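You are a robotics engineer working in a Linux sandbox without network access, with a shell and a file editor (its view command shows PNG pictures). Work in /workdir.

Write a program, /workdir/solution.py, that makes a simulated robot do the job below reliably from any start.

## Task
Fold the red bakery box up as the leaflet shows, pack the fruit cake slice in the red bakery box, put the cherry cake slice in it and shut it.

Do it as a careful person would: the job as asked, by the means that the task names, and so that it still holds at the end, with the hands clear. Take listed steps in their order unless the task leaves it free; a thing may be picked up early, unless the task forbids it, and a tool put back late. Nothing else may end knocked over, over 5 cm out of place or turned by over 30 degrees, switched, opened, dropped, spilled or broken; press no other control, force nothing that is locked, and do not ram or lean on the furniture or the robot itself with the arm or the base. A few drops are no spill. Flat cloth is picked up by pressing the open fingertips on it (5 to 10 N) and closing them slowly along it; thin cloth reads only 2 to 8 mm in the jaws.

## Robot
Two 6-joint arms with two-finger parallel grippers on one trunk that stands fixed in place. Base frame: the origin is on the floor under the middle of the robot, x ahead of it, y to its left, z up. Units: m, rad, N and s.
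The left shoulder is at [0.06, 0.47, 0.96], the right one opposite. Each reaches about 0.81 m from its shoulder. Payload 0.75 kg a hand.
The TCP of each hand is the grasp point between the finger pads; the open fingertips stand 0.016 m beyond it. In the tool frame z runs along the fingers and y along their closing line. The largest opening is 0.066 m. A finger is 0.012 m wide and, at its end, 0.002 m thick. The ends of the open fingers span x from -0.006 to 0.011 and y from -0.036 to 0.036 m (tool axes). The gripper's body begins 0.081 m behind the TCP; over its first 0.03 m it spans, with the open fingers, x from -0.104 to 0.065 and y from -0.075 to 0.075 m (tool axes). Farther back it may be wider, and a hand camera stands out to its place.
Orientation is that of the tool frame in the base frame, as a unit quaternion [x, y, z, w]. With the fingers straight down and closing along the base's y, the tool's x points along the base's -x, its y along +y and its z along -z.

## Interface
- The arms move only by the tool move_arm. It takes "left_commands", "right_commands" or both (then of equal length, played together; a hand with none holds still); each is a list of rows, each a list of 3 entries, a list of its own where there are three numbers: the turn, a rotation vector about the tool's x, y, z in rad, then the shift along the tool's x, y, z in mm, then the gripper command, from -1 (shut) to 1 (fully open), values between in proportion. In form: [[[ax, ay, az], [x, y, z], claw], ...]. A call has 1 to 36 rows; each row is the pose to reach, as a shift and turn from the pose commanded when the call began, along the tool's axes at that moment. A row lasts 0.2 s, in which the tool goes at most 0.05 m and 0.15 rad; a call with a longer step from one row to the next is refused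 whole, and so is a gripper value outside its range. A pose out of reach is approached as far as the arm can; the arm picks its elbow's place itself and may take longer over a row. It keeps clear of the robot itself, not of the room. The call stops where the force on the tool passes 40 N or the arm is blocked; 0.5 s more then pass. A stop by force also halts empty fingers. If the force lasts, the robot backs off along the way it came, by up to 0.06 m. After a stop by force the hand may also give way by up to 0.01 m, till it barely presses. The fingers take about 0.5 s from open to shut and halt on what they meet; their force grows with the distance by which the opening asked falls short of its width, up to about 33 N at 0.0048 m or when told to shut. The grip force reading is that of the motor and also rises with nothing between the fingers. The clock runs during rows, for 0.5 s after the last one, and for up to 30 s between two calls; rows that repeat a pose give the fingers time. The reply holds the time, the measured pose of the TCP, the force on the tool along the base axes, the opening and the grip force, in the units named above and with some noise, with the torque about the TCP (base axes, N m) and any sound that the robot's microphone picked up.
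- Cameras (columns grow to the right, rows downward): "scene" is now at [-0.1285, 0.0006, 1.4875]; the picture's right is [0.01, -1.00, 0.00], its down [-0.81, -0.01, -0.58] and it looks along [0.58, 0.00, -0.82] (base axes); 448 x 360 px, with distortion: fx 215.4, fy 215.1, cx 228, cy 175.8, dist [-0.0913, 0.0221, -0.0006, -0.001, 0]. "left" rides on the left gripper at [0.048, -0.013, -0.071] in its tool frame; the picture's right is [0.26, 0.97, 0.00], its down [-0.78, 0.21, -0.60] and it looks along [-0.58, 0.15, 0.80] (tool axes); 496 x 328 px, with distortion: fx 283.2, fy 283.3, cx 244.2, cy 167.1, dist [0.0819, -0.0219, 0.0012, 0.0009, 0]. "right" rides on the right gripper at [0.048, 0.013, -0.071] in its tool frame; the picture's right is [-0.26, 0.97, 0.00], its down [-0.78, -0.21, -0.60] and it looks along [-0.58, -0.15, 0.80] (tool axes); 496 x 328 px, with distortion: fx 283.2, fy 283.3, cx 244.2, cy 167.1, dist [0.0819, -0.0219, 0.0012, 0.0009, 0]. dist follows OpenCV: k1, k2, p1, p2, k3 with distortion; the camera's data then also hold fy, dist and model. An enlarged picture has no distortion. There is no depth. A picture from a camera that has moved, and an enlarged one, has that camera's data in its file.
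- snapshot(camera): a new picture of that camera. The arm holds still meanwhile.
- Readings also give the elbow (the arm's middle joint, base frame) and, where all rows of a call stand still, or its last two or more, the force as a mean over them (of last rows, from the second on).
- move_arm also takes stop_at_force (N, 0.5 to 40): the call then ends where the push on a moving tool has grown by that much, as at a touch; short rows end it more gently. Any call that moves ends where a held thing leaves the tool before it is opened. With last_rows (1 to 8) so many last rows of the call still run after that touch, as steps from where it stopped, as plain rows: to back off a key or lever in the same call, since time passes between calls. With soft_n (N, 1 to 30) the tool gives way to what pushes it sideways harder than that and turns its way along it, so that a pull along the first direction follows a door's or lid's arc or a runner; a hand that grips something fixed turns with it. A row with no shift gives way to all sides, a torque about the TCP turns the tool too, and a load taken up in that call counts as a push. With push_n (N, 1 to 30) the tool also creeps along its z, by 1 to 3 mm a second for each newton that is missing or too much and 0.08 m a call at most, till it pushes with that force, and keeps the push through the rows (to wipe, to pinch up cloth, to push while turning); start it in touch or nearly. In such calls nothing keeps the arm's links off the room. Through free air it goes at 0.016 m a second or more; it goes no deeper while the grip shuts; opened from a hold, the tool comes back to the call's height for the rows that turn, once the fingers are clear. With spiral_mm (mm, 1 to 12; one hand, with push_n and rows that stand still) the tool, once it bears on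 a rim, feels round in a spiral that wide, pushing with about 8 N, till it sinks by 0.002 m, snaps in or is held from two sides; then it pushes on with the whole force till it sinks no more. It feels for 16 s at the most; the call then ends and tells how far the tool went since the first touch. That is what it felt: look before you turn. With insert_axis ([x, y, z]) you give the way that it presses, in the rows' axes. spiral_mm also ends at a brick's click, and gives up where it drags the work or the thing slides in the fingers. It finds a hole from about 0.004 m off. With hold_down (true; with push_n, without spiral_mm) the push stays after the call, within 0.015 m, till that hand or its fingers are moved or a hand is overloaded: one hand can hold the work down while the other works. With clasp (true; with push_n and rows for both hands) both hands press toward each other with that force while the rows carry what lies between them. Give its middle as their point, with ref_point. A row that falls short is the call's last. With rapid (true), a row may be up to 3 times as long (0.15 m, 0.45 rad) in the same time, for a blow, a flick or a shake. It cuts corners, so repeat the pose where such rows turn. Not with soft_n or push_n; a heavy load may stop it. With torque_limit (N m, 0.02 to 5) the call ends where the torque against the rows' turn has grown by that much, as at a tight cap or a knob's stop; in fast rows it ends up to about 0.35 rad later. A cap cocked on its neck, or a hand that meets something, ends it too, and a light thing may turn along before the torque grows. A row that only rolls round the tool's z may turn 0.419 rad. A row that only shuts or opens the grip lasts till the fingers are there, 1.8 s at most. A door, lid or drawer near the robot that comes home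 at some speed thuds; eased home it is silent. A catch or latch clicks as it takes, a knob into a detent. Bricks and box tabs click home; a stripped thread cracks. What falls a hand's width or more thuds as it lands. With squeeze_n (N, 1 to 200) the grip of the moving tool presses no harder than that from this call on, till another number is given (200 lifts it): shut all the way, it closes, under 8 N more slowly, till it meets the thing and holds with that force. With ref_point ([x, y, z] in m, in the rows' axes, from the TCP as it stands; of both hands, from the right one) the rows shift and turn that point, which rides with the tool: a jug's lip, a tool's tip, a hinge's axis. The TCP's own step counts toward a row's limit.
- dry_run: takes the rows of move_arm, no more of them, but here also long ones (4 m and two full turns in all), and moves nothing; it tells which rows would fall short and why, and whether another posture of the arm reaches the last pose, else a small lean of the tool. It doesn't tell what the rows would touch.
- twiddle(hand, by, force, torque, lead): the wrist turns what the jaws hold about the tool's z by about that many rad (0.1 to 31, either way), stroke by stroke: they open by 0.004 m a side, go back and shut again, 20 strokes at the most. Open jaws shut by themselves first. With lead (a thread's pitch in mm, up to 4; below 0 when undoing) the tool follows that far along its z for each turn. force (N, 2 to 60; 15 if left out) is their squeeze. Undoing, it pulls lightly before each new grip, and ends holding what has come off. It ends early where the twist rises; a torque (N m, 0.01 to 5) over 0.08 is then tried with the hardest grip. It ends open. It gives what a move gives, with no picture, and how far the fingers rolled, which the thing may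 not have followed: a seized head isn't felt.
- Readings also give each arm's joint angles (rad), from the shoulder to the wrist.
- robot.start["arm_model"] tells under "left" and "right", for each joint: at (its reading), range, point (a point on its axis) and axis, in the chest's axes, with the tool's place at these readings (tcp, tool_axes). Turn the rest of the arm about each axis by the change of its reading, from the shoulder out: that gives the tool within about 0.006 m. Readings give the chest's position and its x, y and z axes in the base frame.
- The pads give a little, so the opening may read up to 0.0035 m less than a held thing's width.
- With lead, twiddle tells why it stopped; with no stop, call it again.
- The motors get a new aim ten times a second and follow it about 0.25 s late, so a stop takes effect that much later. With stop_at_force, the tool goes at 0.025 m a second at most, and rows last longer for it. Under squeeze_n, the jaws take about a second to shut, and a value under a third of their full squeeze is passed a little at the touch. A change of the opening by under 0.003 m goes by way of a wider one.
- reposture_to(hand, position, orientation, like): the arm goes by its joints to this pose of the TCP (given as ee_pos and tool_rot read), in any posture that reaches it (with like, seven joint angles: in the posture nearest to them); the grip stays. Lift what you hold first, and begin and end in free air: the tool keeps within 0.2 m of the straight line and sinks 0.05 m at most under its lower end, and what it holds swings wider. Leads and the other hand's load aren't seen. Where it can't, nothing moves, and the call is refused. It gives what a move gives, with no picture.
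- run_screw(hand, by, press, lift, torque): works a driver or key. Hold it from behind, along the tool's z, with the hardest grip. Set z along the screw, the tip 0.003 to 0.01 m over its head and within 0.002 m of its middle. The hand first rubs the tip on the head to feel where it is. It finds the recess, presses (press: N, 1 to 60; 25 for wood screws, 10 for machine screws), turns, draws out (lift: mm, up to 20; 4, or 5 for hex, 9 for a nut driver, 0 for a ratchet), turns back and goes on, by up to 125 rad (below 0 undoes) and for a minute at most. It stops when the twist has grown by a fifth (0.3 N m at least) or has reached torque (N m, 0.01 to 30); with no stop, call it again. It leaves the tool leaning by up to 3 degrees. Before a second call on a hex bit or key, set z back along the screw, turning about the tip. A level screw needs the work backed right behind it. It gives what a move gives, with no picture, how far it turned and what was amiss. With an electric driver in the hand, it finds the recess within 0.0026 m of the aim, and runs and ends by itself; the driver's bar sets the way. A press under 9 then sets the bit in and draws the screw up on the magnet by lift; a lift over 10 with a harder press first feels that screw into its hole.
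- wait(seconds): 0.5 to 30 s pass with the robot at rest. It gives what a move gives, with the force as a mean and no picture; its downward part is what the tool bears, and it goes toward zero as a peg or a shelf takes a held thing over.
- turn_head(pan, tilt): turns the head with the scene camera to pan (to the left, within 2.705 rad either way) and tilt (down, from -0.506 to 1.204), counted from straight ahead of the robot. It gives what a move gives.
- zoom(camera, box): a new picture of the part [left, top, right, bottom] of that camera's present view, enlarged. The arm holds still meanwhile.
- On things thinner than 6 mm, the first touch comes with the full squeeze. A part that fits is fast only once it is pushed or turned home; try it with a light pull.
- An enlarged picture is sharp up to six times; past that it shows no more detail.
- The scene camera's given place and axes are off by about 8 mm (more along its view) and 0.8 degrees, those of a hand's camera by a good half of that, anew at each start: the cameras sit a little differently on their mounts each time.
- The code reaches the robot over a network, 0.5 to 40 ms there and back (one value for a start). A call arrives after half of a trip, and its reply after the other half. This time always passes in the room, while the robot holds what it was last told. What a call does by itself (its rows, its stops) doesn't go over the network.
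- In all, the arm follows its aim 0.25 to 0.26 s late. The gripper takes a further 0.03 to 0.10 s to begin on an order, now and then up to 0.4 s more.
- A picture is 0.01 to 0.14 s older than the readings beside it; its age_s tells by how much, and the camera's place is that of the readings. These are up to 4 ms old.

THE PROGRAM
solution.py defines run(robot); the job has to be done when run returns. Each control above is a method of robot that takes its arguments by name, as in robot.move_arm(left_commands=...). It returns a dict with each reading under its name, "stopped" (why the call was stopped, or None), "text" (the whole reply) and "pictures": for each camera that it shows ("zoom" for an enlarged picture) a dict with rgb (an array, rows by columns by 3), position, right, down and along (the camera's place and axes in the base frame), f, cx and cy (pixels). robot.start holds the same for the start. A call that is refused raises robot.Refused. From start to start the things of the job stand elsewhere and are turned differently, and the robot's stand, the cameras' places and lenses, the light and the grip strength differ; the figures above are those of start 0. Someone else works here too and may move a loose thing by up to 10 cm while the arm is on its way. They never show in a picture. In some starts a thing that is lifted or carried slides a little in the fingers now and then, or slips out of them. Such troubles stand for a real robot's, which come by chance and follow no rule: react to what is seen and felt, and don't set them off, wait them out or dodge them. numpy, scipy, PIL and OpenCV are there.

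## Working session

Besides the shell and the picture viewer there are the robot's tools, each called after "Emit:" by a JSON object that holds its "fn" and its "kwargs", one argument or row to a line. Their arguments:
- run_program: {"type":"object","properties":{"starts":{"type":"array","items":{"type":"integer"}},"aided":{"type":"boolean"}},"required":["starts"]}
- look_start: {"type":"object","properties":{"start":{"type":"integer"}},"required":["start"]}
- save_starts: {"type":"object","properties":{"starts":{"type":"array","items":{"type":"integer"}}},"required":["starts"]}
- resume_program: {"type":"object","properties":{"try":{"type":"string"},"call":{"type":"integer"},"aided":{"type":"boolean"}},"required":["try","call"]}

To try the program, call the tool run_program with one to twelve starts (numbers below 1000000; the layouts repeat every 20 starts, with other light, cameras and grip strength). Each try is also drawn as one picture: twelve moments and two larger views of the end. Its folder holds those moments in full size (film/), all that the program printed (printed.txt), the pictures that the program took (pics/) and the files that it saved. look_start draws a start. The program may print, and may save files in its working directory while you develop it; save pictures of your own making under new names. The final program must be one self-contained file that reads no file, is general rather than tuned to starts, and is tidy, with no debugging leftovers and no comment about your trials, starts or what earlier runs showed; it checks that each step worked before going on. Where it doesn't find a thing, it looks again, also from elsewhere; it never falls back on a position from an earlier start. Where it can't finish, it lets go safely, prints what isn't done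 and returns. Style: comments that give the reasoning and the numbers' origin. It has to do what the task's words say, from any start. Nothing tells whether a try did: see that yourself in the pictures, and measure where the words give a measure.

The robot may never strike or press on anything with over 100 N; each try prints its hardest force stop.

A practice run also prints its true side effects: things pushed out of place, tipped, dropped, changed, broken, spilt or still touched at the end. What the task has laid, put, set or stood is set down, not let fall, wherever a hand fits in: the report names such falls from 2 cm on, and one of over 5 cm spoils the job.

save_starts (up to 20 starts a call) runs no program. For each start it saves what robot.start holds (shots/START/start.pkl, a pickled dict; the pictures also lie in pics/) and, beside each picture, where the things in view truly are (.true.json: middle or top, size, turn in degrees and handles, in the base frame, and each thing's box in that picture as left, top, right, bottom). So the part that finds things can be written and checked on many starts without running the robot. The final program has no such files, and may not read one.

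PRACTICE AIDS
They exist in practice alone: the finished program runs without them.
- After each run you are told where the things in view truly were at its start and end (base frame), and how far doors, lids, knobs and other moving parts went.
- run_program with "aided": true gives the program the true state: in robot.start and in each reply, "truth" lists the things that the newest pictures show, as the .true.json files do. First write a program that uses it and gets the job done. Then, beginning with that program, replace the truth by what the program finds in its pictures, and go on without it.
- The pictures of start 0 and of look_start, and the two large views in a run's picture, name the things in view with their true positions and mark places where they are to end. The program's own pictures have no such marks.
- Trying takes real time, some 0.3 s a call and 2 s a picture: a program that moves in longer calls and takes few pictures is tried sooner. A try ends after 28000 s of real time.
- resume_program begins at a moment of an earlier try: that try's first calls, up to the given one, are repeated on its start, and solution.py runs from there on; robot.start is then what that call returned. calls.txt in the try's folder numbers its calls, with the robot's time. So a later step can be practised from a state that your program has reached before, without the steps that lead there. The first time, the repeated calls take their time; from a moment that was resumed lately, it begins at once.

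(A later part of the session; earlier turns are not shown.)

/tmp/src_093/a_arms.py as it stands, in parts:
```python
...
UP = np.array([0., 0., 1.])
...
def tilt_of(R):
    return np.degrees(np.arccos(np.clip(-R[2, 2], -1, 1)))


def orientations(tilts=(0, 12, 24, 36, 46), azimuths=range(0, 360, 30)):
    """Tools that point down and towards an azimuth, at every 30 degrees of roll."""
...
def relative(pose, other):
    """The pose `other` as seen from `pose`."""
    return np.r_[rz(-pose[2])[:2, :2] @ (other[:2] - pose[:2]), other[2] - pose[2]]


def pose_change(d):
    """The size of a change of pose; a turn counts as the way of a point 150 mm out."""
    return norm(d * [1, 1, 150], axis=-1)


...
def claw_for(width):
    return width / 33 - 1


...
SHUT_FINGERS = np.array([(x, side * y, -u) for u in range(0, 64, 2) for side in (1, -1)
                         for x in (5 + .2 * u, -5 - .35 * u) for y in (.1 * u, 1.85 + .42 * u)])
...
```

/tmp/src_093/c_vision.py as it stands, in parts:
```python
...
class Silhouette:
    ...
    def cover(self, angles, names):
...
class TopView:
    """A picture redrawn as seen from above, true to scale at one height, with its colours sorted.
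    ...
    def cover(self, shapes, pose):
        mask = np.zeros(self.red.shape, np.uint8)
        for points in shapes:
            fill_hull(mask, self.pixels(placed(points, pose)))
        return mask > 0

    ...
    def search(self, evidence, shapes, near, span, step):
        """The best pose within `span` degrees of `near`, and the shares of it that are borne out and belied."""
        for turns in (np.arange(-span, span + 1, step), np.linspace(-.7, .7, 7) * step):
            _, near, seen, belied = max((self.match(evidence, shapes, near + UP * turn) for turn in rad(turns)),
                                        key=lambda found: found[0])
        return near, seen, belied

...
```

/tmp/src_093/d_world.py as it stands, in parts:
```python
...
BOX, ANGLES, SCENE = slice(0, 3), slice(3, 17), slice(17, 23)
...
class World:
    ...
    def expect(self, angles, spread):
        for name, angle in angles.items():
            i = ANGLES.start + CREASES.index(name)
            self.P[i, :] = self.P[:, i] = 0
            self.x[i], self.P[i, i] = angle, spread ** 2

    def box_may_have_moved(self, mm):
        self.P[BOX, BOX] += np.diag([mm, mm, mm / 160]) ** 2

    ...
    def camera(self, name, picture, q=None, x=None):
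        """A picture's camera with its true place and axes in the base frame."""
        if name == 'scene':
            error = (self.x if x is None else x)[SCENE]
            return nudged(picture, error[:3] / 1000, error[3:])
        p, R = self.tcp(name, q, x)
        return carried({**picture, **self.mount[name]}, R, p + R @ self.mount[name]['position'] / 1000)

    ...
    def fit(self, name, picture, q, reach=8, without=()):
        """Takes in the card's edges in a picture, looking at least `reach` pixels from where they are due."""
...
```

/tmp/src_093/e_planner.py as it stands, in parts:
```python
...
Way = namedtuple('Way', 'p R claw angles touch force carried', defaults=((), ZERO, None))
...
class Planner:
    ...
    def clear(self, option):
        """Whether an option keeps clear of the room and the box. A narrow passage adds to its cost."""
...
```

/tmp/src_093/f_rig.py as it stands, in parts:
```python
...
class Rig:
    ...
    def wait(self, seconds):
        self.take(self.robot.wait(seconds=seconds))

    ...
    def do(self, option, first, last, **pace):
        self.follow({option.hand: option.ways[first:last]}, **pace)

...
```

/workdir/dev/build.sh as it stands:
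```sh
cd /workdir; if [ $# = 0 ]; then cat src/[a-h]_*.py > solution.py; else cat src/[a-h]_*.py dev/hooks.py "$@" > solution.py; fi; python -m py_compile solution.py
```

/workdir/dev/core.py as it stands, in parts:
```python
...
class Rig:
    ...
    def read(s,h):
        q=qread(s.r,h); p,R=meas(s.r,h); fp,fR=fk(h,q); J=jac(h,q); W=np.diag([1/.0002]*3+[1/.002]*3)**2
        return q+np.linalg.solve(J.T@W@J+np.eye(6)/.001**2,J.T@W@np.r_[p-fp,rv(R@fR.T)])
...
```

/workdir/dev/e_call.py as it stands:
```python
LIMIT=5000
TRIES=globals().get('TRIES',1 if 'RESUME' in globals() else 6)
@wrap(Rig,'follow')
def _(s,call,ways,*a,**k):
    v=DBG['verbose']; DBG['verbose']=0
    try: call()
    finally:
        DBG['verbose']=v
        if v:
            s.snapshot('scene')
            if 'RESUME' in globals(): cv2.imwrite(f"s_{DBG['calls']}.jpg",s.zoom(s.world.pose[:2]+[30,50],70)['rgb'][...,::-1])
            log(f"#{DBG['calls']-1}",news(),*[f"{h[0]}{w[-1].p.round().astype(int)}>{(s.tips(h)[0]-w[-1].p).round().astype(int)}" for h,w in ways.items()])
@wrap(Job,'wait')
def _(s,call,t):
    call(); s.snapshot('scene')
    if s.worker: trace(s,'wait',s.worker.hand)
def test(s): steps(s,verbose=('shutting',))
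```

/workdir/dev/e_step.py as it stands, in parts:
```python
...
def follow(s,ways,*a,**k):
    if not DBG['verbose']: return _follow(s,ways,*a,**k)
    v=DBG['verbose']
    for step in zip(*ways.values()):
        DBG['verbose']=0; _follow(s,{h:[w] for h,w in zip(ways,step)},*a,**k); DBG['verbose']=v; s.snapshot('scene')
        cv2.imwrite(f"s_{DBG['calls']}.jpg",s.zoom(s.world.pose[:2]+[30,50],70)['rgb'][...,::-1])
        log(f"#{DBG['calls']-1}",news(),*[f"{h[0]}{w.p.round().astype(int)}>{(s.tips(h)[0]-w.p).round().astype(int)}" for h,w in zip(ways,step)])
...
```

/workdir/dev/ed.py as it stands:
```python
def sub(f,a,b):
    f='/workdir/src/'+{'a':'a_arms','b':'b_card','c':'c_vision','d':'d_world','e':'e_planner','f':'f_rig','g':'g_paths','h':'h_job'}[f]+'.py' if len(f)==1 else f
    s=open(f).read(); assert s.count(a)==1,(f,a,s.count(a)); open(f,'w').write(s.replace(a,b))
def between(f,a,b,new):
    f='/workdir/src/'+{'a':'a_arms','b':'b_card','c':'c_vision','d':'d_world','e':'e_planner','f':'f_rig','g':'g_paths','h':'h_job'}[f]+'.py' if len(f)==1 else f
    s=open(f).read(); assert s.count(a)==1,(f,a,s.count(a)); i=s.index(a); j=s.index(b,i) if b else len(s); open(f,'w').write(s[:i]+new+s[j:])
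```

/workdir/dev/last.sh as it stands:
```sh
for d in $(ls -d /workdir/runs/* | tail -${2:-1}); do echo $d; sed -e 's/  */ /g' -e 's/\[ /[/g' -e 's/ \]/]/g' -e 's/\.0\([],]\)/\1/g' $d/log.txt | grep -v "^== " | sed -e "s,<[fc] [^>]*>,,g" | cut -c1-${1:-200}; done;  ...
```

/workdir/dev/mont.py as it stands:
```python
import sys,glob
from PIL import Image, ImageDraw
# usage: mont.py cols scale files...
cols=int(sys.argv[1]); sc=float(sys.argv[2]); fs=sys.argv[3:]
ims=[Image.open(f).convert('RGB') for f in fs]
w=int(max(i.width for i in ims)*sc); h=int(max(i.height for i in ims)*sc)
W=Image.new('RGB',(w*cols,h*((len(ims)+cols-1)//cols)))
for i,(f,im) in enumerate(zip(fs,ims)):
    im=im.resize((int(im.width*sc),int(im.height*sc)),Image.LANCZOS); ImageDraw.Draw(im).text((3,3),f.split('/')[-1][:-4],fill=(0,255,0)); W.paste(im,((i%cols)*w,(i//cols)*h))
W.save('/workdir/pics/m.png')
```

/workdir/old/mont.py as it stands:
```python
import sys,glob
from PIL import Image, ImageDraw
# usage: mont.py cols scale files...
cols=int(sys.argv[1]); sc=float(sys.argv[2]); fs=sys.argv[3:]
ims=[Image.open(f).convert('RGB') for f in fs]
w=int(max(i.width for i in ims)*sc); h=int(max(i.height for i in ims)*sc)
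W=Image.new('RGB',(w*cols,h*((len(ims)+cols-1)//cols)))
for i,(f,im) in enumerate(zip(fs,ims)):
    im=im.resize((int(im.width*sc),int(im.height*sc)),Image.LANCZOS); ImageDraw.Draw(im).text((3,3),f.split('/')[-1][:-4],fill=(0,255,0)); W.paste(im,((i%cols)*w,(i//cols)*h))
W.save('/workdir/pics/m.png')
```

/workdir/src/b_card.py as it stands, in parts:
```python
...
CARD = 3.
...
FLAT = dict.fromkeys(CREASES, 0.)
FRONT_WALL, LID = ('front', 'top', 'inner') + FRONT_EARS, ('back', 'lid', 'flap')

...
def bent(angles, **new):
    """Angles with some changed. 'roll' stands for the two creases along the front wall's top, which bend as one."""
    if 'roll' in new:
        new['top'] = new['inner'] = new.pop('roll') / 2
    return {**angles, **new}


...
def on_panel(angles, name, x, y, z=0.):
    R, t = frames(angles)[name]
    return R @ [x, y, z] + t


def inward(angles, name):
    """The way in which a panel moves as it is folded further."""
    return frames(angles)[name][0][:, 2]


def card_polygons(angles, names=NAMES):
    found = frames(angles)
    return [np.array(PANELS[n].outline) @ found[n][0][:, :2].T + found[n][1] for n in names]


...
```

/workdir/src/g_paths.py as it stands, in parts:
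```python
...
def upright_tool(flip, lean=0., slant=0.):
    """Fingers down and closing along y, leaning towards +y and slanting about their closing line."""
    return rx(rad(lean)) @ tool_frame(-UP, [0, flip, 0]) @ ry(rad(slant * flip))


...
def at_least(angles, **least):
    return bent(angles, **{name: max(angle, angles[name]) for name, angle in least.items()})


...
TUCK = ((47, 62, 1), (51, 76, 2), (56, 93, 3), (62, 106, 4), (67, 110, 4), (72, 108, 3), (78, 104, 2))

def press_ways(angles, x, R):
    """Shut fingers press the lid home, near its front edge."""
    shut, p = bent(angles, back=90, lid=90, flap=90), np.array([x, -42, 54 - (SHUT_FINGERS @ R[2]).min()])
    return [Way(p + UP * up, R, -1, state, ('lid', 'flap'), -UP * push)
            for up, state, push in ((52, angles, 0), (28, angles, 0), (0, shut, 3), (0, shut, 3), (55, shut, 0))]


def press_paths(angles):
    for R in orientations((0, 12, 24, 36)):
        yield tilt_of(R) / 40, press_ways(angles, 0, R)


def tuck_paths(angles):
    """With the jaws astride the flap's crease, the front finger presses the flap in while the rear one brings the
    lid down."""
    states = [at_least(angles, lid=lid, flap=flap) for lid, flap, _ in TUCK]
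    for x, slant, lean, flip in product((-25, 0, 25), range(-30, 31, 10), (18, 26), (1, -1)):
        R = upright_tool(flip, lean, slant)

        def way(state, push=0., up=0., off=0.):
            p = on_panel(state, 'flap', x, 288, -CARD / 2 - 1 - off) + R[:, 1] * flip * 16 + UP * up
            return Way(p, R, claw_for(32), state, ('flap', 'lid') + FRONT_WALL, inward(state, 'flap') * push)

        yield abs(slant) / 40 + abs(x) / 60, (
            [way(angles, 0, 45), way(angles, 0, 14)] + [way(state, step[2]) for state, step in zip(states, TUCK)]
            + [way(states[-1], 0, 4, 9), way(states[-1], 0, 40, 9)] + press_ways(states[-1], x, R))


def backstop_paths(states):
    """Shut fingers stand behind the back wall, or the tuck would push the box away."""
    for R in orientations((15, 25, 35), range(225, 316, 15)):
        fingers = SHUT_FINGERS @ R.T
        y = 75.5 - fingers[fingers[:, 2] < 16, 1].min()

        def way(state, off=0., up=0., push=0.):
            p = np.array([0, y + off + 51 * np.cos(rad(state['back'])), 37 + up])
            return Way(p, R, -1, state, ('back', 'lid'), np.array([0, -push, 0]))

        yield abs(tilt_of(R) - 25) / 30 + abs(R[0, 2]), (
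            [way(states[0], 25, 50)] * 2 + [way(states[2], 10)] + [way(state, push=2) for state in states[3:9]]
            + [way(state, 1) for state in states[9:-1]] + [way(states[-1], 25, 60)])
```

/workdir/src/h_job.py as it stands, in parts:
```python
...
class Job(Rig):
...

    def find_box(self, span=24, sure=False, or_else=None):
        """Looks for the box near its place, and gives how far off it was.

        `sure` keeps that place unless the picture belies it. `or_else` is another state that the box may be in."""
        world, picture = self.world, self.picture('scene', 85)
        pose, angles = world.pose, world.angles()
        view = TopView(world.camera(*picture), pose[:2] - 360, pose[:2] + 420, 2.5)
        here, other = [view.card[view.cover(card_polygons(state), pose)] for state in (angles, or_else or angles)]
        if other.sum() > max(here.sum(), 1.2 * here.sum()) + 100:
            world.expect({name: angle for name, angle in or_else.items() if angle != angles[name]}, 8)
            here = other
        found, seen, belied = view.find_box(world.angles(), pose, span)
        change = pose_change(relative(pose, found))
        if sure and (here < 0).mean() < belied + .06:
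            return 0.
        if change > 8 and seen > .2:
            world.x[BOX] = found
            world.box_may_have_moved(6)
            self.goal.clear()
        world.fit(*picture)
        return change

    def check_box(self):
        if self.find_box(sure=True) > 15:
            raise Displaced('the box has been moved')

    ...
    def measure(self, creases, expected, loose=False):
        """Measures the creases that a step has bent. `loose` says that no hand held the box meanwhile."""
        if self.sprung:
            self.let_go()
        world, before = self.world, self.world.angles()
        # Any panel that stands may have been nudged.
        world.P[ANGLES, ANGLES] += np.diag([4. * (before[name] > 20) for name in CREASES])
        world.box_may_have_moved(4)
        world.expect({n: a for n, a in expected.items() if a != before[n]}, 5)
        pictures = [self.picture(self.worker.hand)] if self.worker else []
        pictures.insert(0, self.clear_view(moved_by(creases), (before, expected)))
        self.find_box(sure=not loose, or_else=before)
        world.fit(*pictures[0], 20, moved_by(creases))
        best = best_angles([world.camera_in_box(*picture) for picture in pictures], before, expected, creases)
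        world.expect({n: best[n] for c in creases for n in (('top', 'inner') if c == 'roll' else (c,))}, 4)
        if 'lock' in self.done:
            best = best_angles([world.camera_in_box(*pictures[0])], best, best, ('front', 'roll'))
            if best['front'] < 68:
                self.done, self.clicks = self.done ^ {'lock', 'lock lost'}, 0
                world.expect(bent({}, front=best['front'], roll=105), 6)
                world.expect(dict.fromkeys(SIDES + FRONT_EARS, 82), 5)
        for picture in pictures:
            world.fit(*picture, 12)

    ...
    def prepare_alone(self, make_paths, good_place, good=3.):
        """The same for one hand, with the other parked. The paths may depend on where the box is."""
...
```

```bash
cd /workdir && sh dev/last.sh 190 2 | tail -70
```

```text
/workdir/runs/104_start41
#487 plan l1.4/g18/az-90t48[-40,222,76] r0.9/g14/az0t0[0,-71,33] r0.2/g20/az90t18[0,-34,148] l0.3/g14/az-90t25[0,91,37] 1s
#493 sideR=89 sideL=89 feR=90 feL=90 beR=81 beL=81 front=90 top=84 inner=96 back=23 lid=14 wingR=99 wingL=100 flap=56 <r 360 81 z1 -8 t0>   r[0 -71 33]>[1 0 1]
#495 grip <r 360 85 z1 -8 t0>   r[0 -70 33] F[-3 -4 6] w8.8
#497 r[0 -71 33]>[1 0 0]
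#500 beR=89 beL=89 back=86 lid=29 l[-40 33 155]>[1 1 0]
#503 r[0 -135 130]>[0 -1 1]
#506 back=90 lid=41 <r 359 82 z1 -7 t0>  l[-40 -2 135]>[1 0 0]
#510 flap=70  r[0 -34 148]>[1 0 0]
#513 lid=44 l[-40 24 158]>[-1 -1 -2]
#517 l[0 91 37]>[-1 -1 -1]
#520 lid=50 flap=83 r[0 -37 134]>[0 0 -3] l[0 81 37]>[0 -3 0]
#523 lid=54 flap=94 r[0 -38 117]>[0 -1 2] l[0 81 37]>[0 -3 0]
#526 lid=60 flap=111 r[0 -39 101]>[0 2 2] l[0 81 37]>[0 -3 0]
#529 lid=64 flap=118 r[0 -40 89]>[-1 3 5] l[0 81 37]>[0 -4 0]
#532 lid=71 r[0 -43 78]>[-1 3 6] l[0 81 37]>[1 -4 0]
#535 lid=80 r[0 -46 64]>[-1 2 4] l[0 81 37]>[1 -3 0]
!! 537 stopped in row 1 (right hand): the held thing left the tool; the commanded pose is now the measured one
#541 back=87 lid=84 flap=93 r[0 -55 68]>[0 1 1] l[0 82 37]>[2 0 -1]
#544 r[0 -55 104]>[1 -1 0] l[0 82 37]>[2 0 -1]
#547 r[0 -42 107]>[1 -1 -1] l[0 82 37]>[2 0 -2]
#550 r[0 -42 83]>[0 0 0] l[0 82 37]>[1 1 -2]
#553 lid=93 flap=87 r[0 -42 55]>[0 -1 -1] l[0 81 37]>[1 1 -2]
#556 r[0 -42 55]>[0 -1 -2] l[0 81 37]>[1 1 -2]
#559 r[0 -42 110]>[0 0 0] l[0 105 97]>[-2 0 -2]
#563 wait r[77 -465 349] F[11 4 4] w65.8
#565 t793 measured back 89(88) lid 92(94) flap 90(86) [360. 80. -8.] 
END 64 792.9 {'move_arm': (27, 38), 'zoom': (24, 9), 'snapshot': (24, 11), 'reposture_to': (2, 1), 'wait': (1, 2)} 
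/workdir/runs/105_start50
#404 plan l0.8/g26/az-90t48[0,218,81] r0.6/g15/az0t0[0,-71,33] r0.2/g19/az90t26[0,-34,150] l0.5/g14/az-90t15[0,93,37] 0s
#410 sideR=89 sideL=89 feR=90 feL=90 beR=82 beL=81 front=90 top=79 inner=100 back=23 lid=15 wingR=100 wingL=100 flap=56 <r 360 30 z1 -1 t0>   r[0 -71 33]>[-1 0 0]
#412 grip r[-1 -70 32] F[4 2 7] w8.3
#414 r[0 -71 33]>[-1 1 -1]
#417 beR=89 beL=89 back=86 lid=28 l[0 33 155]>[0 2 -1]
#420 r[0 -135 130]>[1 1 1]
#423 back=90 lid=42  l[0 -2 135]>[1 1 1]
#427 flap=70  r[0 -34 150]>[-1 1 0]
#430 l[0 24 158]>[-1 -1 0]
#434 lid=44 l[0 93 37]>[1 0 2]
#437 back=87 lid=52 flap=78 r[0 -38 136]>[-1 1 0] l[0 83 37]>[0 -2 1]
#440 lid=57 flap=99 r[0 -39 119]>[-1 1 0] l[0 83 37]>[0 -2 1]
#443 lid=61 flap=115 r[0 -39 103]>[-2 4 1] l[0 83 37]>[0 -3 1]
#446 lid=65 flap=119 r[0 -41 91]>[-2 4 4] l[0 83 37]>[0 -2 1]
#449 lid=72 r[0 -44 80]>[-2 3 3] l[0 83 37]>[0 -3 1]
#452 lid=80 flap=116 r[0 -47 66]>[-2 2 2] l[0 83 37]>[0 -3 1]
#455 back=90 lid=78 flap=104 <r 360 25 z1 -1 t0>   r[0 -56 70]>[-1 2 0] l[0 84 37]>[-2 1 -2]
!! 457 stopped in row 2 (right hand): the held thing left the tool; the commanded pose is now the measured one
#461 back=85 lid=68 flap=66 <r 360 28 z1 -1 t0>   r[0 -56 106]>[0 0 1] l[0 84 37]>[-1 3 -2]
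#464 lid=63 flap=105 <r 362 32 z1 -1 t0>   r[0 -42 107]>[3 -3 -1] l[0 84 37]>[1 5 -2]
#467 back=83 lid=60 flap=110 r[0 -42 83]>[1 -2 0] l[0 84 37]>[1 5 -2]
#470 lid=70 flap=118 r[0 -42 55]>[1 -4 -2] l[0 84 37]>[1 5 -2]
#473 r[0 -42 55]>[1 -5 -4] l[0 84 37]>[1 5 -2]
#476 beR=87 beL=87 back=57 lid=44 flap=67 <r 362 38 z1 -2 t0>   r[0 -42 110]>[0 0 -1] l[0 108 97]>[1 0 -1]
#480 wait back=49 lid=40 r[18 -421 345] F[11 4 3] w66.1
#482 t610 measured back 101(49) lid 3(40) flap 90(66) [363. 107. -1.] 
STUCK it did not take
END 484 610.0 {'move_arm': (27, 34), 'zoom': (24, 9), 'snapshot': (24, 11), 'reposture_to': (2, 1), 'wait': (1, 1)} 
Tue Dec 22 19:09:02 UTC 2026
```

```bash
cd /workdir && ls runs/105_start50/s_*; python dev/mont.py 4 0.75 $(ls runs/105_start50/s_4{44,47,50,53,56,62,65,71}.jpg 2>/dev/null); ls runs/105_start50/pics | tail -5
```

```text
runs/105_start50/s_410.jpg
runs/105_start50/s_414.jpg
runs/105_start50/s_417.jpg
runs/105_start50/s_420.jpg
runs/105_start50/s_423.jpg
runs/105_start50/s_427.jpg
runs/105_start50/s_430.jpg
runs/105_start50/s_434.jpg
runs/105_start50/s_437.jpg
runs/105_start50/s_440.jpg
runs/105_start50/s_443.jpg
runs/105_start50/s_446.jpg
runs/105_start50/s_449.jpg
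runs/105_start50/s_452.jpg
runs/105_start50/s_455.jpg
runs/105_start50/s_461.jpg
runs/105_start50/s_464.jpg
runs/105_start50/s_467.jpg
runs/105_start50/s_470.jpg
runs/105_start50/s_473.jpg
runs/105_start50/s_476.jpg
522_scene.png
523_zoom.json
523_zoom.png
524_zoom.json
524_zoom.pngTraceback (most recent call last):
  File "/workdir/dev/mont.py", line 6, in <module>
    w=int(max(i.width for i in ims)*sc); h=int(max(i.height for i in ims)*sc)
          ~~~^^^^^^^^^^^^^^^^^^^^^^
ValueError: max() iterable argument is empty
```

```bash
cd /workdir && python dev/mont.py 3 0.9 runs/105_start50/s_4{37,43,49,52,55,61}.jpg
```

```text
(no output)
```

View /workdir/pics/m.png

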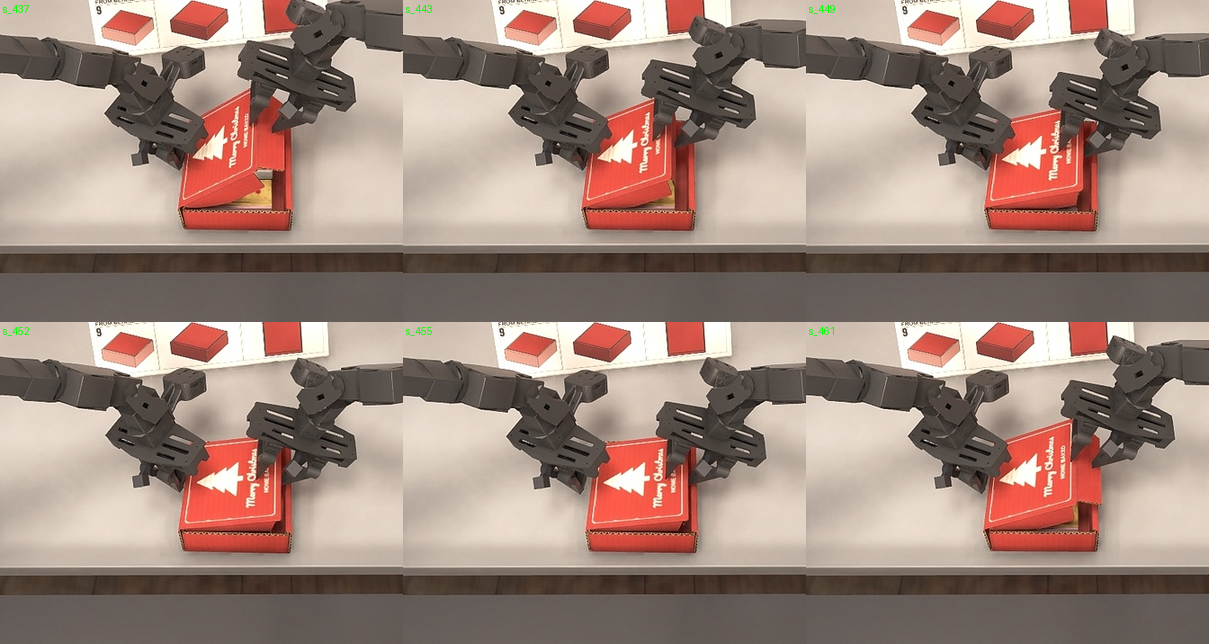

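```bash
cd /workdir && sed -n '/^def find_card_edges/,$p' src/c_vision.py | sed -n 1,260p
```

```text
def find_card_edges(camera, angles, redness, robot, reach, without):
    """Looks across each visible edge of the model for the place where the red falls off."""
    eye = camera['position']
    points, outward, normals, facing = edge_points(angles, eye)
    at, across = edge_normals(camera, points, np.cross(normals, outward), outward)
    inside = ((at > 2) & (at < np.array(redness.shape[::-1]) - 3)).all(1) & ((points - eye) @ camera['along'] > 25)
    i = np.flatnonzero(inside & (np.abs(facing) > .15) & ~hidden(angles, eye, points) & ~edges_of(without))
    if not len(i):
        return i, at[i], across[i], facing[i]
    offsets = np.arange(-reach - 2, reach + 2.01, .5)
    lines = at[i, None] + across[i, None] * offsets[:, None]
    profile, covered, offsets = sample(redness, lines), sample(robot, lines, 1), offsets[3:-3]
    level, inner = np.percentile(profile.max(1), 70), profile[:, :-6]
    drop = (inner - profile[:, 6:]) / (np.abs(inner + .25 * level) + 1e-6)
    drop *= (covered[:, :-6] + covered[:, 6:] < .5) & (inner > .3 * level)
    peaks = np.argmax(np.minimum(drop, .6) * (1 - .4 * np.abs(offsets) / reach), 1)
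    found = at[i] + across[i] * steepest(profile[:, 2:-4] - profile[:, 4:-2], peaks, offsets)[:, None]
    good = drop[np.arange(len(i)), peaks] > .25
    return i[good], found[good], across[i][good], np.sign(facing[i][good])


def fit_mount(camera, width):
    """Corrects a hand camera's place in the tool frame by the edges of the fingers, which it always sees."""
    rows = []
    for side in (1, -1):
        y = width / 2 - .1
        for u in np.linspace(2, 30, 12):
            rows.append([(8.25 + .2 * u, side * (y + 1.9 + .42 * u), 15.9 - u), (.2, side * .42, -1), (1, 0, .3)])
            rows.append([(-1.65 - .35 * u, side * (y + .1 * u), 15.9 - u), (-.35, side * .1, -1), (0, -side, 0)])
        rows += [[(x, side * y, 15.9), (1, 0, 0), (0, -side, 0)] for x in np.linspace(.3, 6.3, 6)]
    points, tangents, outward = np.array(rows).transpose(1, 0, 2)
    light = np.log(smooth(camera['rgb'].max(2), .7) + 15)

    def corrected(x):  # the mounts are off by some 4 mm and 0.3 degrees
        return nudged(camera, x[:3] * 4, x[3:] * .005)

    x = np.zeros(6)
    for reach in (40, 25, 15, 8, 4, 3, 3):
        at, across = edge_normals(corrected(x), points, tangents, outward)
        offsets = np.arange(-reach, reach + .01, .5)
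        profile = sample(light, at[:, None] + across[:, None] * offsets[:, None])
        rise = profile[:, 2:] - profile[:, :-2]
        residuals = -steepest(np.exp(profile[:, 2:]) - np.exp(profile[:, :-2]), rise.argmax(1), offsets[1:-1])
        usable = (rise.max(1) > .1) & (at[:, 0] > 5) & (at < np.array(light.shape[::-1]) - 6).all(1)
        J = np.column_stack([((project(corrected(x + e * .02), points) - at) * across).sum(1) / .02 for e in np.eye(6)])
        x = x + robust_step(J, residuals, x, np.maximum(.6, reach / 2 * .75 ** np.arange(8)), usable)[0]
    return {k: corrected(x)[k] for k in ('position',) + AXES}


class Silhouette:
    """Rates crease angles by how well the card's outline covers the red in a picture. Where red stands before red,
    the pale cut edges tell instead. Unlike the fit of edges this needs no good first guess."""

    def __init__(self, camera, angles, creases):
        rgb, self.camera, self.eye, self.axes = camera['rgb'], camera, camera['position'], axes_of(camera)
        self.f, self.centre = camera['f'] / 2, np.array([camera['cx'], camera['cy']]) / 2
        self.moving = moved_by(creases)
        mm = camera['f'] / norm(np.vstack(card_polygons(angles, self.moving)).mean(0) - self.eye)
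        r, g, b = smooth(rgb, .8).transpose(2, 0, 1)
        red, free = (r > 1.4 * g) & (g - b < .2 * (r - b)), 1 - robot_mask(rgb)  # wood and cake are yellower
        grid = np.stack(np.meshgrid(np.arange(rgb.shape[1] // 2), np.arange(rgb.shape[0] // 2)), -1)
        rays = np.dstack([(grid - self.centre) / self.f, np.ones(grid.shape[:2])])
        self.areas = sample((2 * np.float32(red) - 1) * free, project(camera, self.eye + rays @ self.axes.T), 0)
        self.areas *= (2 / mm) ** 2 * ~self.cover(angles, [n for n in NAMES if n not in self.moving])

        pale = cv2.morphologyEx(np.minimum((g + 4) / (r + 4), .8), cv2.MORPH_TOPHAT, disc(5 * mm))
        lines = smooth(cv2.dilate(np.clip(pale * 10 - .4, 0, 1) * free, disc(1.5 * mm)), 1.5 * mm)
        self.lines = lines - .3 * free * cv2.erode(np.float32(red), disc(3 * mm))
        own = edges_of(self.moving)
        self.rows = EDGES[own]
        for at in self.cut_edges(angles, EDGES[~own])[0]:  # lines that the other panels account for
            cv2.circle(self.lines, np.int32(at).tolist(), round(4 * mm), 0, -1)

    def cut_edges(self, angles, rows):
        """Where the edges that are in sight show, and how squarely their cut faces are turned to the eye."""
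        points, outward = edge_points(angles, self.eye, rows, np.zeros(len(rows)))[:2]
        rays = points - self.eye
        seen = (rays @ self.axes[:, 2] > 20) & ~hidden(angles, self.eye, points, rows)
        return project(self.camera, points[seen]), -((outward * rays).sum(1) / norm(rays, axis=1))[seen]

    def cover(self, angles, names):
        mask = np.zeros(self.areas.shape, np.uint8)
        for polygon in card_polygons(angles, names):
            p = (polygon - self.eye) @ self.axes
            ahead = p[:, 2] > 20
            if not ahead.all():  # only the part in front of the camera is drawn
                cut = ahead != np.roll(ahead, -1)
                a, b = p[cut], np.roll(p, -1, 0)[cut]
                p = np.vstack([p[ahead], a + (b - a) * (20 - a[:, 2:]) / (b - a)[:, 2:]])
            if len(p):
                fill_hull(mask, p[:, :2] / p[:, 2:] * self.f + self.centre)
        return mask > 0

    def score(self, angles):
        """The red less the other colours under the moving panels, in square mm; a line counts as 12 mm wide."""
        at, squareness = self.cut_edges(angles, self.rows)
        lines = sample(self.lines, at[None], 0)[0] @ np.clip(2.5 * squareness, 0, 1) if len(at) else 0
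        return float(self.areas[self.cover(angles, self.moving)].sum() + 4 * 12 * lines)


def disc(radius):
    return cv2.getStructuringElement(cv2.MORPH_ELLIPSE, (2 * round(radius) + 1,) * 2)


def fill_hull(mask, pixels):
    cv2.fillConvexPoly(mask, cv2.convexHull(np.round(pixels * 16).astype(np.int32)), 1, shift=4)


# How far each crease can stand open or overbent when it is left alone.
ANGLE_RANGE = {'roll': 184, 'flap': 120, 'wingR': 120, 'wingL': 120}


def best_angles(cameras, before, expected, creases):
    """The angles of these creases that fit the pictures best."""
    silhouettes = [Silhouette(camera, expected, creases) for camera in cameras]
    # Where the pictures don't tell, a bias keeps an angle at what was expected; a stronger one if it was left alone.
    bias = {c: 3 if abs(angle_of(before, c) - angle_of(expected, c)) > 3 else 15 for c in creases}

    def merit(angles):
        return (sum(silhouette.score(angles) for silhouette in silhouettes)
                - sum(bias[c] * abs(angle_of(angles, c) - angle_of(expected, c)) for c in creases))

    best = expected
    # Creases in a row can make up for each other, so neighbours are searched together: widely, then finely.
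    groups = list(zip(creases, creases[1:])) or [creases]
    for wide, group in product((True, False), groups):
        ticks = [np.arange(0, ANGLE_RANGE.get(c, 96) + 1, 8) if wide else angle_of(best, c) + np.arange(-6, 7, 2)
                 for c in group]
        best = max([best] + [bent(best, **dict(zip(group, values))) for values in product(*ticks)], key=merit)
    return best


class TopView:
    """A picture redrawn as seen from above, true to scale at one height, with its colours sorted.

    Columns run along the base's x and rows along its y. Colours are taken relative to the grey table, which
    removes exposure and colour cast. `hue` is about 0.06 on the card, 0.33 on the fruit cake, 0.54 on the board
    and 0.8 on the cherry cake."""

    def __init__(self, camera, low, high, scale, z=0.):
        self.low, self.scale, self.z = np.array(low, float), scale, z
        self.eye = (camera['position'] - UP * TABLE) * 1000
        self.xy = np.stack(np.meshgrid(*[np.arange(a, b, scale) for a, b in zip(low, high)]), -1)
        points = np.dstack([self.xy / 1000, np.full(self.xy.shape[:2], TABLE + z / 1000)])
        rgb = sample(smooth(camera['rgb'], .6), project(camera, points), 0) + 1
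        x_at_trunk = self.eye[0] + (self.xy[..., 0] - self.eye[0]) * (self.eye[2] - TRUNK_Z) / (self.eye[2] - z)
        rgb[(x_at_trunk < TRUNK_X + 6) | ((points - camera['position']) @ camera['along'] < .02)] = 1
        top = rgb.max(2)
        grey = (top < 1.35 * rgb.min(2)) & (top > 15)
        if not grey.any():
            raise Stuck('the table is not in view')
        self.rgb = rgb / np.median(rgb[grey & (top > .7 * np.percentile(top[grey], 75))], 0)
        r, g, b = self.rgb.transpose(2, 0, 1)
        self.level = self.rgb.max(2)
        self.tint = 1 - self.rgb.min(2) / self.level
        self.hue = (g - b) / np.maximum(r - b, .02)
        self.red = (self.tint > .33) & (self.hue < .24) & (r > g) & (self.level > .25)
        self.dark = (self.level < .62) & (self.tint < .25)
        self.card = self.red * 1. - (~self.red & ~self.dark)  # the robot may hide card, so it counts neither way

    def pixels(self, points):
        spread = (self.eye[2] - self.z) / (self.eye[2] - points[:, 2:])
        return (self.eye[:2] + (points[:, :2] - self.eye[:2]) * spread - self.low) / self.scale

    def cover(self, shapes, pose):
        mask = np.zeros(self.red.shape, np.uint8)
        for points in shapes:
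            fill_hull(mask, self.pixels(placed(points, pose)))
        return mask > 0

    def grown(self, mask, *steps):
        """A mask grown (or, below 0, shrunk) by these distances in turn."""
        for mm in steps:
            mask = (cv2.dilate if mm > 0 else cv2.erode)(mask.astype(np.uint8), disc(abs(mm) / self.scale)) > 0
        return mask

    def match(self, evidence, shapes, near):
        """The place where convex shapes, turned as in `near`, cover most evidence and have least around them."""
        corners = [self.pixels(placed(points, near)) for points in shapes]
        margin = 12 / self.scale + 2
        low = np.floor(np.vstack(corners).min(0) - margin)
        w, h = (np.vstack(corners).max(0) - low + margin + 1).astype(int)
        template = np.zeros((h, w), np.uint8)
        for pixels in corners:
            fill_hull(template, pixels - low)
        ring = self.grown(template, 12) & (template == 0)
        weights = (template - ring * min(1.5, template.sum() / ring.sum())).astype(np.float32)
        padded = np.pad(evidence.astype(np.float32), [(h // 2,) * 2, (w // 2,) * 2])
        _, score, _, (i, j) = cv2.minMaxLoc(cv2.matchTemplate(padded, weights, cv2.TM_CCORR))
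        shrink = (self.eye[2] - np.vstack(shapes)[:, 2].mean()) / (self.eye[2] - self.z)
        pose = np.r_[near[:2] + ([i - w // 2, j - h // 2] - low) * self.scale * shrink, near[2]]
        under = padded[j:j + h, i:i + w][template > 0]
        return score, pose, (under > 0).mean(), (under < 0).mean()

    def search(self, evidence, shapes, near, span, step):
        """The best pose within `span` degrees of `near`, and the shares of it that are borne out and belied."""
        for turns in (np.arange(-span, span + 1, step), np.linspace(-.7, .7, 7) * step):
            _, near, seen, belied = max((self.match(evidence, shapes, near + UP * turn) for turn in rad(turns)),
                                        key=lambda found: found[0])
        return near, seen, belied

    def find_box(self, angles, near, span):
        return self.search(self.card, card_polygons(angles), near, span, 6)

    def find_board(self):
        warm, grey = (self.tint > .25) & (self.hue > .24), (self.tint < .15) & ~self.dark
        return self.search(warm * 1. - grey, [cuboid(BOARD)], np.r_[self.xy.mean((0, 1)), 0], 90, 10)

    def cake(self, kind):
        """Above 0 where the colour is that of this slice, -1 where it is not, 0 on raisins, icing and the robot."""
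        _, g, b = self.rgb.transpose(2, 0, 1)
        if kind == 'fruit':
            own = 1. * ((self.tint > .3) & (self.hue > .18) & (self.hue < .44) & (self.level < 1))
        else:  # in a bright picture the board's light grain turns as yellow as the cake, but stays darker
            own = ((g - b > .15) & (self.hue > .64) & (self.level > .85)) * np.where(g > 1.12, 1, .3)
        return own - ((own == 0) & ~self.dark & (self.level > .5) & ((self.tint > .15) | (self.level < 1.1)))

    def hull(self, mask):
        return half_planes(cv2.approxPolyDP(cv2.convexHull(self.xy[mask].astype(np.float32)), 3, True)[:, 0])

    def find_table(self, known):
        """The table's outline: the grey patch that the known things lie on, without its narrow outgrowths."""
        grey = (self.tint < .15) & (self.level > .72) | self.grown(known, 8) & ~self.dark
        return self.hull(part_with(self.grown(grey, -32, 32), known))

    def find_leaflet(self, known):
        """The ground that the leaflet hides, found by the red pictures on it; None if it is not in view."""
        printed = self.grown(self.red & ~self.grown(known, 14), -4, 4)
        if printed.sum() * self.scale ** 2 < 800:
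            return None
        white = (self.level > 1.22) & (self.tint < .3) | (self.rgb[..., 2] > 1.08 * self.rgb[..., 0]) & (self.level > 1)
        paper = self.grown(white, -4, 4) & ~self.grown(known, 8)
        return self.hull(part_with(self.grown(printed, 70), printed) & (paper | self.grown(printed, 25)))


def part_with(mask, seed):
    """The connected part of a mask that holds most of the seed."""
    if not (seed & mask).any():
        raise Stuck('the table is not in view')
    labels = cv2.connectedComponents(mask.astype(np.uint8))[1]
    return labels == np.bincount(labels[seed & mask]).argmax()


def fit_slice(camera, pose, z):
    """Sharpens the pose of a slice that lies at height z by the change of colour across its edges.

    The camera is in the base frame (m). Gives the pose and the mean contrast along the two long top edges."""
    camera = seen_from(camera, rz(pose[2]), np.r_[pose[:2] / 1000, TABLE + z / 1000])
    colour, robot, half = np.log(smooth(camera['rgb'], .8) + 25), robot_mask(camera['rgb']), np.array(SLICE) / 2
    rows = []
    for axis, side in product((1, 0), (1, -1)):
        out, along = np.eye(3)[axis] * side, np.eye(3)[1 - axis]
        ticks = np.linspace(-.9, .9, 16 if axis else 8) * half[1 - axis]
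        for height in [SLICE[2]] + [0] * int(camera['position'] @ out > half[axis] + 25):
            rows += [(out * half[axis] + along * t + UP * height, along, out) for t in ticks]
    points, tangents, outward = np.array(rows).transpose(1, 0, 2)
    across = edge_normals(camera, points, tangents, outward)[1] * 1.5
    shifts = np.array(list(product(range(-14, 15, 2), range(-14, 15), rad(np.arange(-7.5, 8, 1.5)))))
    at = project(camera, np.array([placed(points, shift) for shift in shifts]))
    change = (sample(colour, at + across) - sample(colour, at - across)) * (sample(robot, at, 1) < .5)[..., None]
```

```bash
cd /workdir && grep -n "find_box(\|\.search(" src/*.py && cat > /tmp/e.py <<'E'
exec(open('/workdir/dev/ed.py').read())
between('g','def press_ways(angles, x, R):','def backstop_paths','''def press_paths(angles):
    """Shut fingers press the lid home, near its front edge."""
    shut = bent(angles, **SHUT)
    for R in orientations((0, 12, 24, 36)):
        p = np.array([0, -42, 54 - (SHUT_FINGERS @ R[2]).min()])
        yield tilt_of(R) / 40, [Way(p + UP * up, R, -1, state, ('lid', 'flap'), -UP * push) for up, state, push in (
            (52, angles, 0), (28, angles, 0), (0, shut, 4), (55, shut, 0))]


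def tuck_paths(angles):
    """With the jaws astride the flap's crease, the front finger presses the flap in while the rear one brings the
    lid down. The lid would spring up again, so that finger stays on it while the other steps out over the wall."""
    states, shut = [at_least(angles, lid=lid, flap=flap) for lid, flap, _ in TUCK], bent(angles, **SHUT)
    for x, slant, lean, flip in product((-25, 0, 25), range(-30, 31, 10), (18, 26), (1, -1)):
        touch = ('flap', 'lid') + FRONT_WALL

        def on_flap(state, push=0., up=0.):
            R = upright_tool(flip, lean, slant)
            p = on_panel(state, 'flap', x, 288, -CARD / 2 - 1) + R[:, 1] * flip * 16 + UP * up
            return Way(p, R, claw_for(32), state, touch, inward(state, 'flap') * push)

        def on_lid(state, lean, width, z, push):
            R = upright_tool(flip, lean, slant)
            p = np.array([x, -32, z + 5 * abs(R[2, 0])]) - R[:, 1] * flip * width / 2
            return Way(p, R, claw_for(width), state, touch, -UP * push)

        yield abs(slant) / 40 + abs(x) / 60, (
            [on_flap(angles, 0, 45), on_flap(angles, 0, 14)]
            + [on_flap(state, step[2]) for state, step in zip(states, TUCK)]
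            + [on_lid(states[-1], 12, 38, 69, 2), on_lid(states[-1], 5, 50, 65, 2), on_lid(shut, 3, 58, 54, 4),
               on_lid(shut, 3, 58, 105, 0)])


''')
sub('b',"FRONT_WALL, LID =","SHUT = {'back': 89, 'lid': 91, 'flap': 88}\nFRONT_WALL, LID =")
between('h','    def find_box(self, span=24','    def check_box','''    def find_box(self, span=24, sure=False, or_else=()):
        """Looks for the box near its place, and gives how far off it was.

        `sure` keeps that place unless the picture belies it. `or_else` are other states that the box may be in."""
        world, picture = self.world, self.picture('scene', 85)
        pose, angles = world.pose, world.angles()
        view = TopView(world.camera(*picture), pose[:2] - 360, pose[:2] + 420, 2.5)

        def rated(state):
            found, seen, belied = view.find_box(state, pose, span)
            here, there = [view.card[view.cover(card_polygons(state), at)] for at in (pose, found)]
            if sure and (here < 0).mean() < belied + .06 or seen < .2:
                found, there = pose, here
            return there.sum() - 100 * (state is not angles), state, found

        _, state, found = max(map(rated, (angles, *or_else)), key=lambda rating: rating[0])
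        world.expect({name: angle for name, angle in state.items() if angle != angles[name]}, 8)
        change = pose_change(relative(pose, found))
        if change > 8:
            world.x[BOX] = found
            world.box_may_have_moved(6)
            self.goal.clear()
        if change or not sure:
            world.fit(*picture)
        return change

''')
sub('h',"self.find_box(sure=not loose, or_else=before)","self.find_box(sure=not loose, or_else=[before])")
E
sed -n '/def measure/,/def in_box/p' src/h_job.py | head -5
```

```text
src/c_vision.py:278:    def find_box(self, angles, near, span):
src/c_vision.py:279:        return self.search(self.card, card_polygons(angles), near, span, 6)
src/c_vision.py:283:        return self.search(warm * 1. - grey, [cuboid(BOARD)], np.r_[self.xy.mean((0, 1)), 0], 90, 10)
src/f_rig.py:121:                row = re.search(r'row (\d+)', str(trouble))
src/h_job.py:34:            self.world.x[BOX], seen, belied = view.find_box(FLAT, np.r_[view.xy.mean((0, 1)), 0], 180)
src/h_job.py:76:    def find_box(self, span=24, sure=False, or_else=None):
src/h_job.py:87:        found, seen, belied = view.find_box(world.angles(), pose, span)
src/h_job.py:99:        if self.find_box(sure=True) > 15:
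src/h_job.py:126:        self.find_box(sure=not loose, or_else=before)
src/h_job.py:160:                pose, seen, belied = view.search(evidence, [cuboid(SLICE, z)], pose, span, step)
src/h_job.py:223:        self.find_box()
src/h_job.py:538:        self.find_box()
src/h_job.py:721:        self.find_box(48)
    def measure(self, creases, expected, loose=False):
        """Measures the creases that a step has bent. `loose` says that no hand held the box meanwhile."""
        if self.sprung:
            self.let_go()
        world, before = self.world, self.world.angles()
```

```bash
cd /workdir && cat >> /tmp/e.py <<'E'
sub('h',"""        def rated(state):
""","""        if 'cherry' in self.done and not sure:  # a lid that won't stay shut springs back to one of these
            or_else = [*or_else, bent(angles, **SHUT)] + [bent(angles, back=back, lid=lid, flap=60) for back, lid in (
                (23, 15), (36, 30), (48, 44), (32, 46), (28, 68))]

        def rated(state):
""")
sub('c',"""        self.card = self.red * 1. - (~self.red & ~self.dark)  # the robot may hide card, so it counts neither way
""","""        self.warm = (self.tint > .25) & (self.hue > .24)
        self.card = self.red * 1. - ~(self.red | self.dark | self.warm)  # robot and cake may hide card
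""")
sub('c',"""        warm, grey = (self.tint > .25) & (self.hue > .24), (self.tint < .15) & ~self.dark
        return self.search(warm * 1. - grey,""","""        grey = (self.tint < .15) & ~self.dark
        return self.search(self.warm * 1. - grey,""")
sub('c',"ANGLE_RANGE = {'roll': 184,","ANGLE_RANGE = {'back': 88, 'roll': 184,")
sub('h',"""            self.do(self.prepare_alone(lambda: paths, 'pack'), 1, None)
""","""            option = self.prepare_alone(lambda: paths, 'pack')
            self.do(option, 1, 3)
            self.wait(5)
            self.do(option, 3, None)
""")
sub('h',"self.measure(LID, bent(angles, back=88, lid=89, flap=90), loose=True)","self.measure(LID, bent(angles, **SHUT), loose=True)")
sub('h',"""            self.follow({option.hand: option.ways[i:i + 1] for option in (tuck, backstop)})
        self.world.expect({'back': 88, 'lid': 89, 'flap': 90}, 5)
""","""            if i == len(tuck.ways) - 1:
                self.wait(4)  # the creases set while the lid is held down
            self.follow({option.hand: option.ways[i:i + 1] for option in (tuck, backstop)})
        self.world.expect(SHUT, 5)
""")
E
python /tmp/e.py && sh dev/build.sh dev/resume.py dev/e_call.py && sed -n 1,60p dev/offl.py
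```

```text
import os,glob,pickle,time,sys
os.chdir('/tmp')
exec(''.join(open(f).read() for f in sorted(glob.glob('/workdir/src/[a-h]_*.py'))))
exec(open('/workdir/dev/hooks.py').read().split('def snap(s)')[0])
print=_print
def load(run):
    V,M=pickle.load(open(glob.glob(f'/workdir/runs/{run:03d}_*')[0]+'/views.pkl','rb')) if isinstance(run,int) else pickle.load(open(f'/workdir/runs/{run}/views.pkl','rb'))
    return V,M or []
def pic(v):
    c=v[2]
    if c['rgb'].ndim<3: c={**c,'rgb':cv2.imdecode(c['rgb'],1)}
    return v[1],c,v[3]
def world_at(v):
    w=World(); w.x,w.P,w.mount=v[4].copy(),v[5].astype(float),v[7]; w.P=(w.P+w.P.T)/2+1e-9*np.diag(SPREAD**2); return w
def tang(v,base):
    DBG['truth']=v[6]; return {**base,**true_angles()}
def draw(c,ang,sc=1.5):
    im=cv2.resize(c['rgb'],None,fx=sc,fy=sc,interpolation=cv2.INTER_CUBIC); P=edge_points(ang,c['position'])[0]; v=~hidden(ang,c['position'],P)&((P-c['position'])@c['along']>20)
    for u in (project(c,P[v])+.5)*sc-.5:
        if np.abs(u).max()<5000: cv2.circle(im,(int(round(u[0])),int(round(u[1]))),1,(0,255,0),-1)
    return im
def grid(ims,cols,name='m'):
    h,w=max(i.shape[0] for i in ims),max(i.shape[1] for i in ims); rows=-(-len(ims)//cols); o=np.zeros((rows*h,cols*w,3),np.uint8)
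    for k,i in enumerate(ims): o[k//cols*h:k//cols*h+i.shape[0],k%cols*w:k%cols*w+i.shape[1]]=i if i.ndim==3 else i[...,None]
    cv2.imwrite(f'/workdir/pics/{name}.png',o[...,::-1])
```

Emit:
{"fn": "resume_program", "kwargs": {
  "try": "runs/102_start50",
  "call": 404,
  "aided": true
}}

```text
start 50: the program ran to its end; ended at 610 s after 68 calls; force stops 0; side effects: none; picture: runs/106_start50/film.png
truly, at the start (base frame, m): red bakery box middle [0.508, -0.03, 0.741], turned 3.0 degrees; fruit cake slice middle [0.354, -0.32, 0.76], turned -90.0 degrees; red bakery box inside top [0.508, -0.028, 0.743], turned 3.0 degrees; cherry cake slice middle [0.444, -0.325, 0.76], turned -97.0 degrees; red bakery box left back ear middle [0.401, 0.065, 0.741], turned to 0.0 degrees (shut 90.0, open 0.0); serving board middle [0.399, -0.323, 0.745], turned -93.0 degrees; red bakery box left side middle [0.406, -0.034, 0.741], turned to -0.0 degrees (shut 90.0, open 0.0); red bakery box left lid wing middle [0.408, 0.164, 0.741], turned to 0.0 degrees (shut 90.0, open 0.0); red bakery box back wall middle [0.503, 0.07, 0.741], turned to -0.0 degrees (shut 90.0, open 0.0); red bakery box left front ear middle [0.41, -0.134, 0.741], turned to -0.0 degrees (shut 90.0, open 0.0); red bakery box lid middle [0.499, 0.165, 0.741], turned to 0.0 degrees (shut 90.0, open 0.0); red bakery box inner wall middle [0.515, -0.187, 0.741], turned to 0.0 degrees (shut 90.0, open 0.0); red bakery box front wall middle [0.512, -0.129, 0.741], turned to -0.0 degrees (shut 90.0, open 0.0); red bakery box wall top middle [0.513, -0.158, 0.741], turned to -0.0 degrees (shut 90.0, open 0.0); red bakery box right back ear middle [0.605, 0.074, 0.741], turned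 to 0.0 degrees (shut 90.0, open 0.0); red bakery box right side middle [0.61, -0.025, 0.741], turned to -0.0 degrees (shut 90.0, open 0.0)
truly, at the end (base frame, m): serving board middle [0.399, -0.323, 0.745], turned -93.0 degrees; red bakery box back wall middle [0.361, 0.103, 0.767], turned to 87.6 degrees (shut 90.0, open 0.0)
truly, parts that move: red bakery box left back ear turns from 90 (shut) to 0 (open) degrees: 0 at the start, 0 to 90 on the way, 89.4 at the end; red bakery box left side turns from 90 (shut) to 0 (open) degrees: -0 at the start, -0 to 89.5 on the way, 89.5 at the end; red bakery box left lid wing turns from 90 (shut) to 0 (open) degrees: 0 at the start, 0 to 99.8 on the way, 99.7 at the end; red bakery box back wall turns from 90 (shut) to 0 (open) degrees: -0 at the start, -0 to 90.6 on the way, 87.6 at the end; red bakery box left front ear turns from 90 (shut) to 0 (open) degrees: -0 at the start, -0 to -0 on the way, -0 at the end; red bakery box lid turns from 90 (shut) to 0 (open) degrees: 0 at the start, 0 to 92.6 on the way, 92.6 at the end; red bakery box inner wall turns from 90 (shut) to 0 (open) degrees: 0 at the start, 0 to 100.7 on the way, 99.7 at the end; red bakery box front wall turns from 90 (shut) to 0 (open) degrees: -0 at the start, -0 to 89.7 on the way, 89.5 at the end
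```

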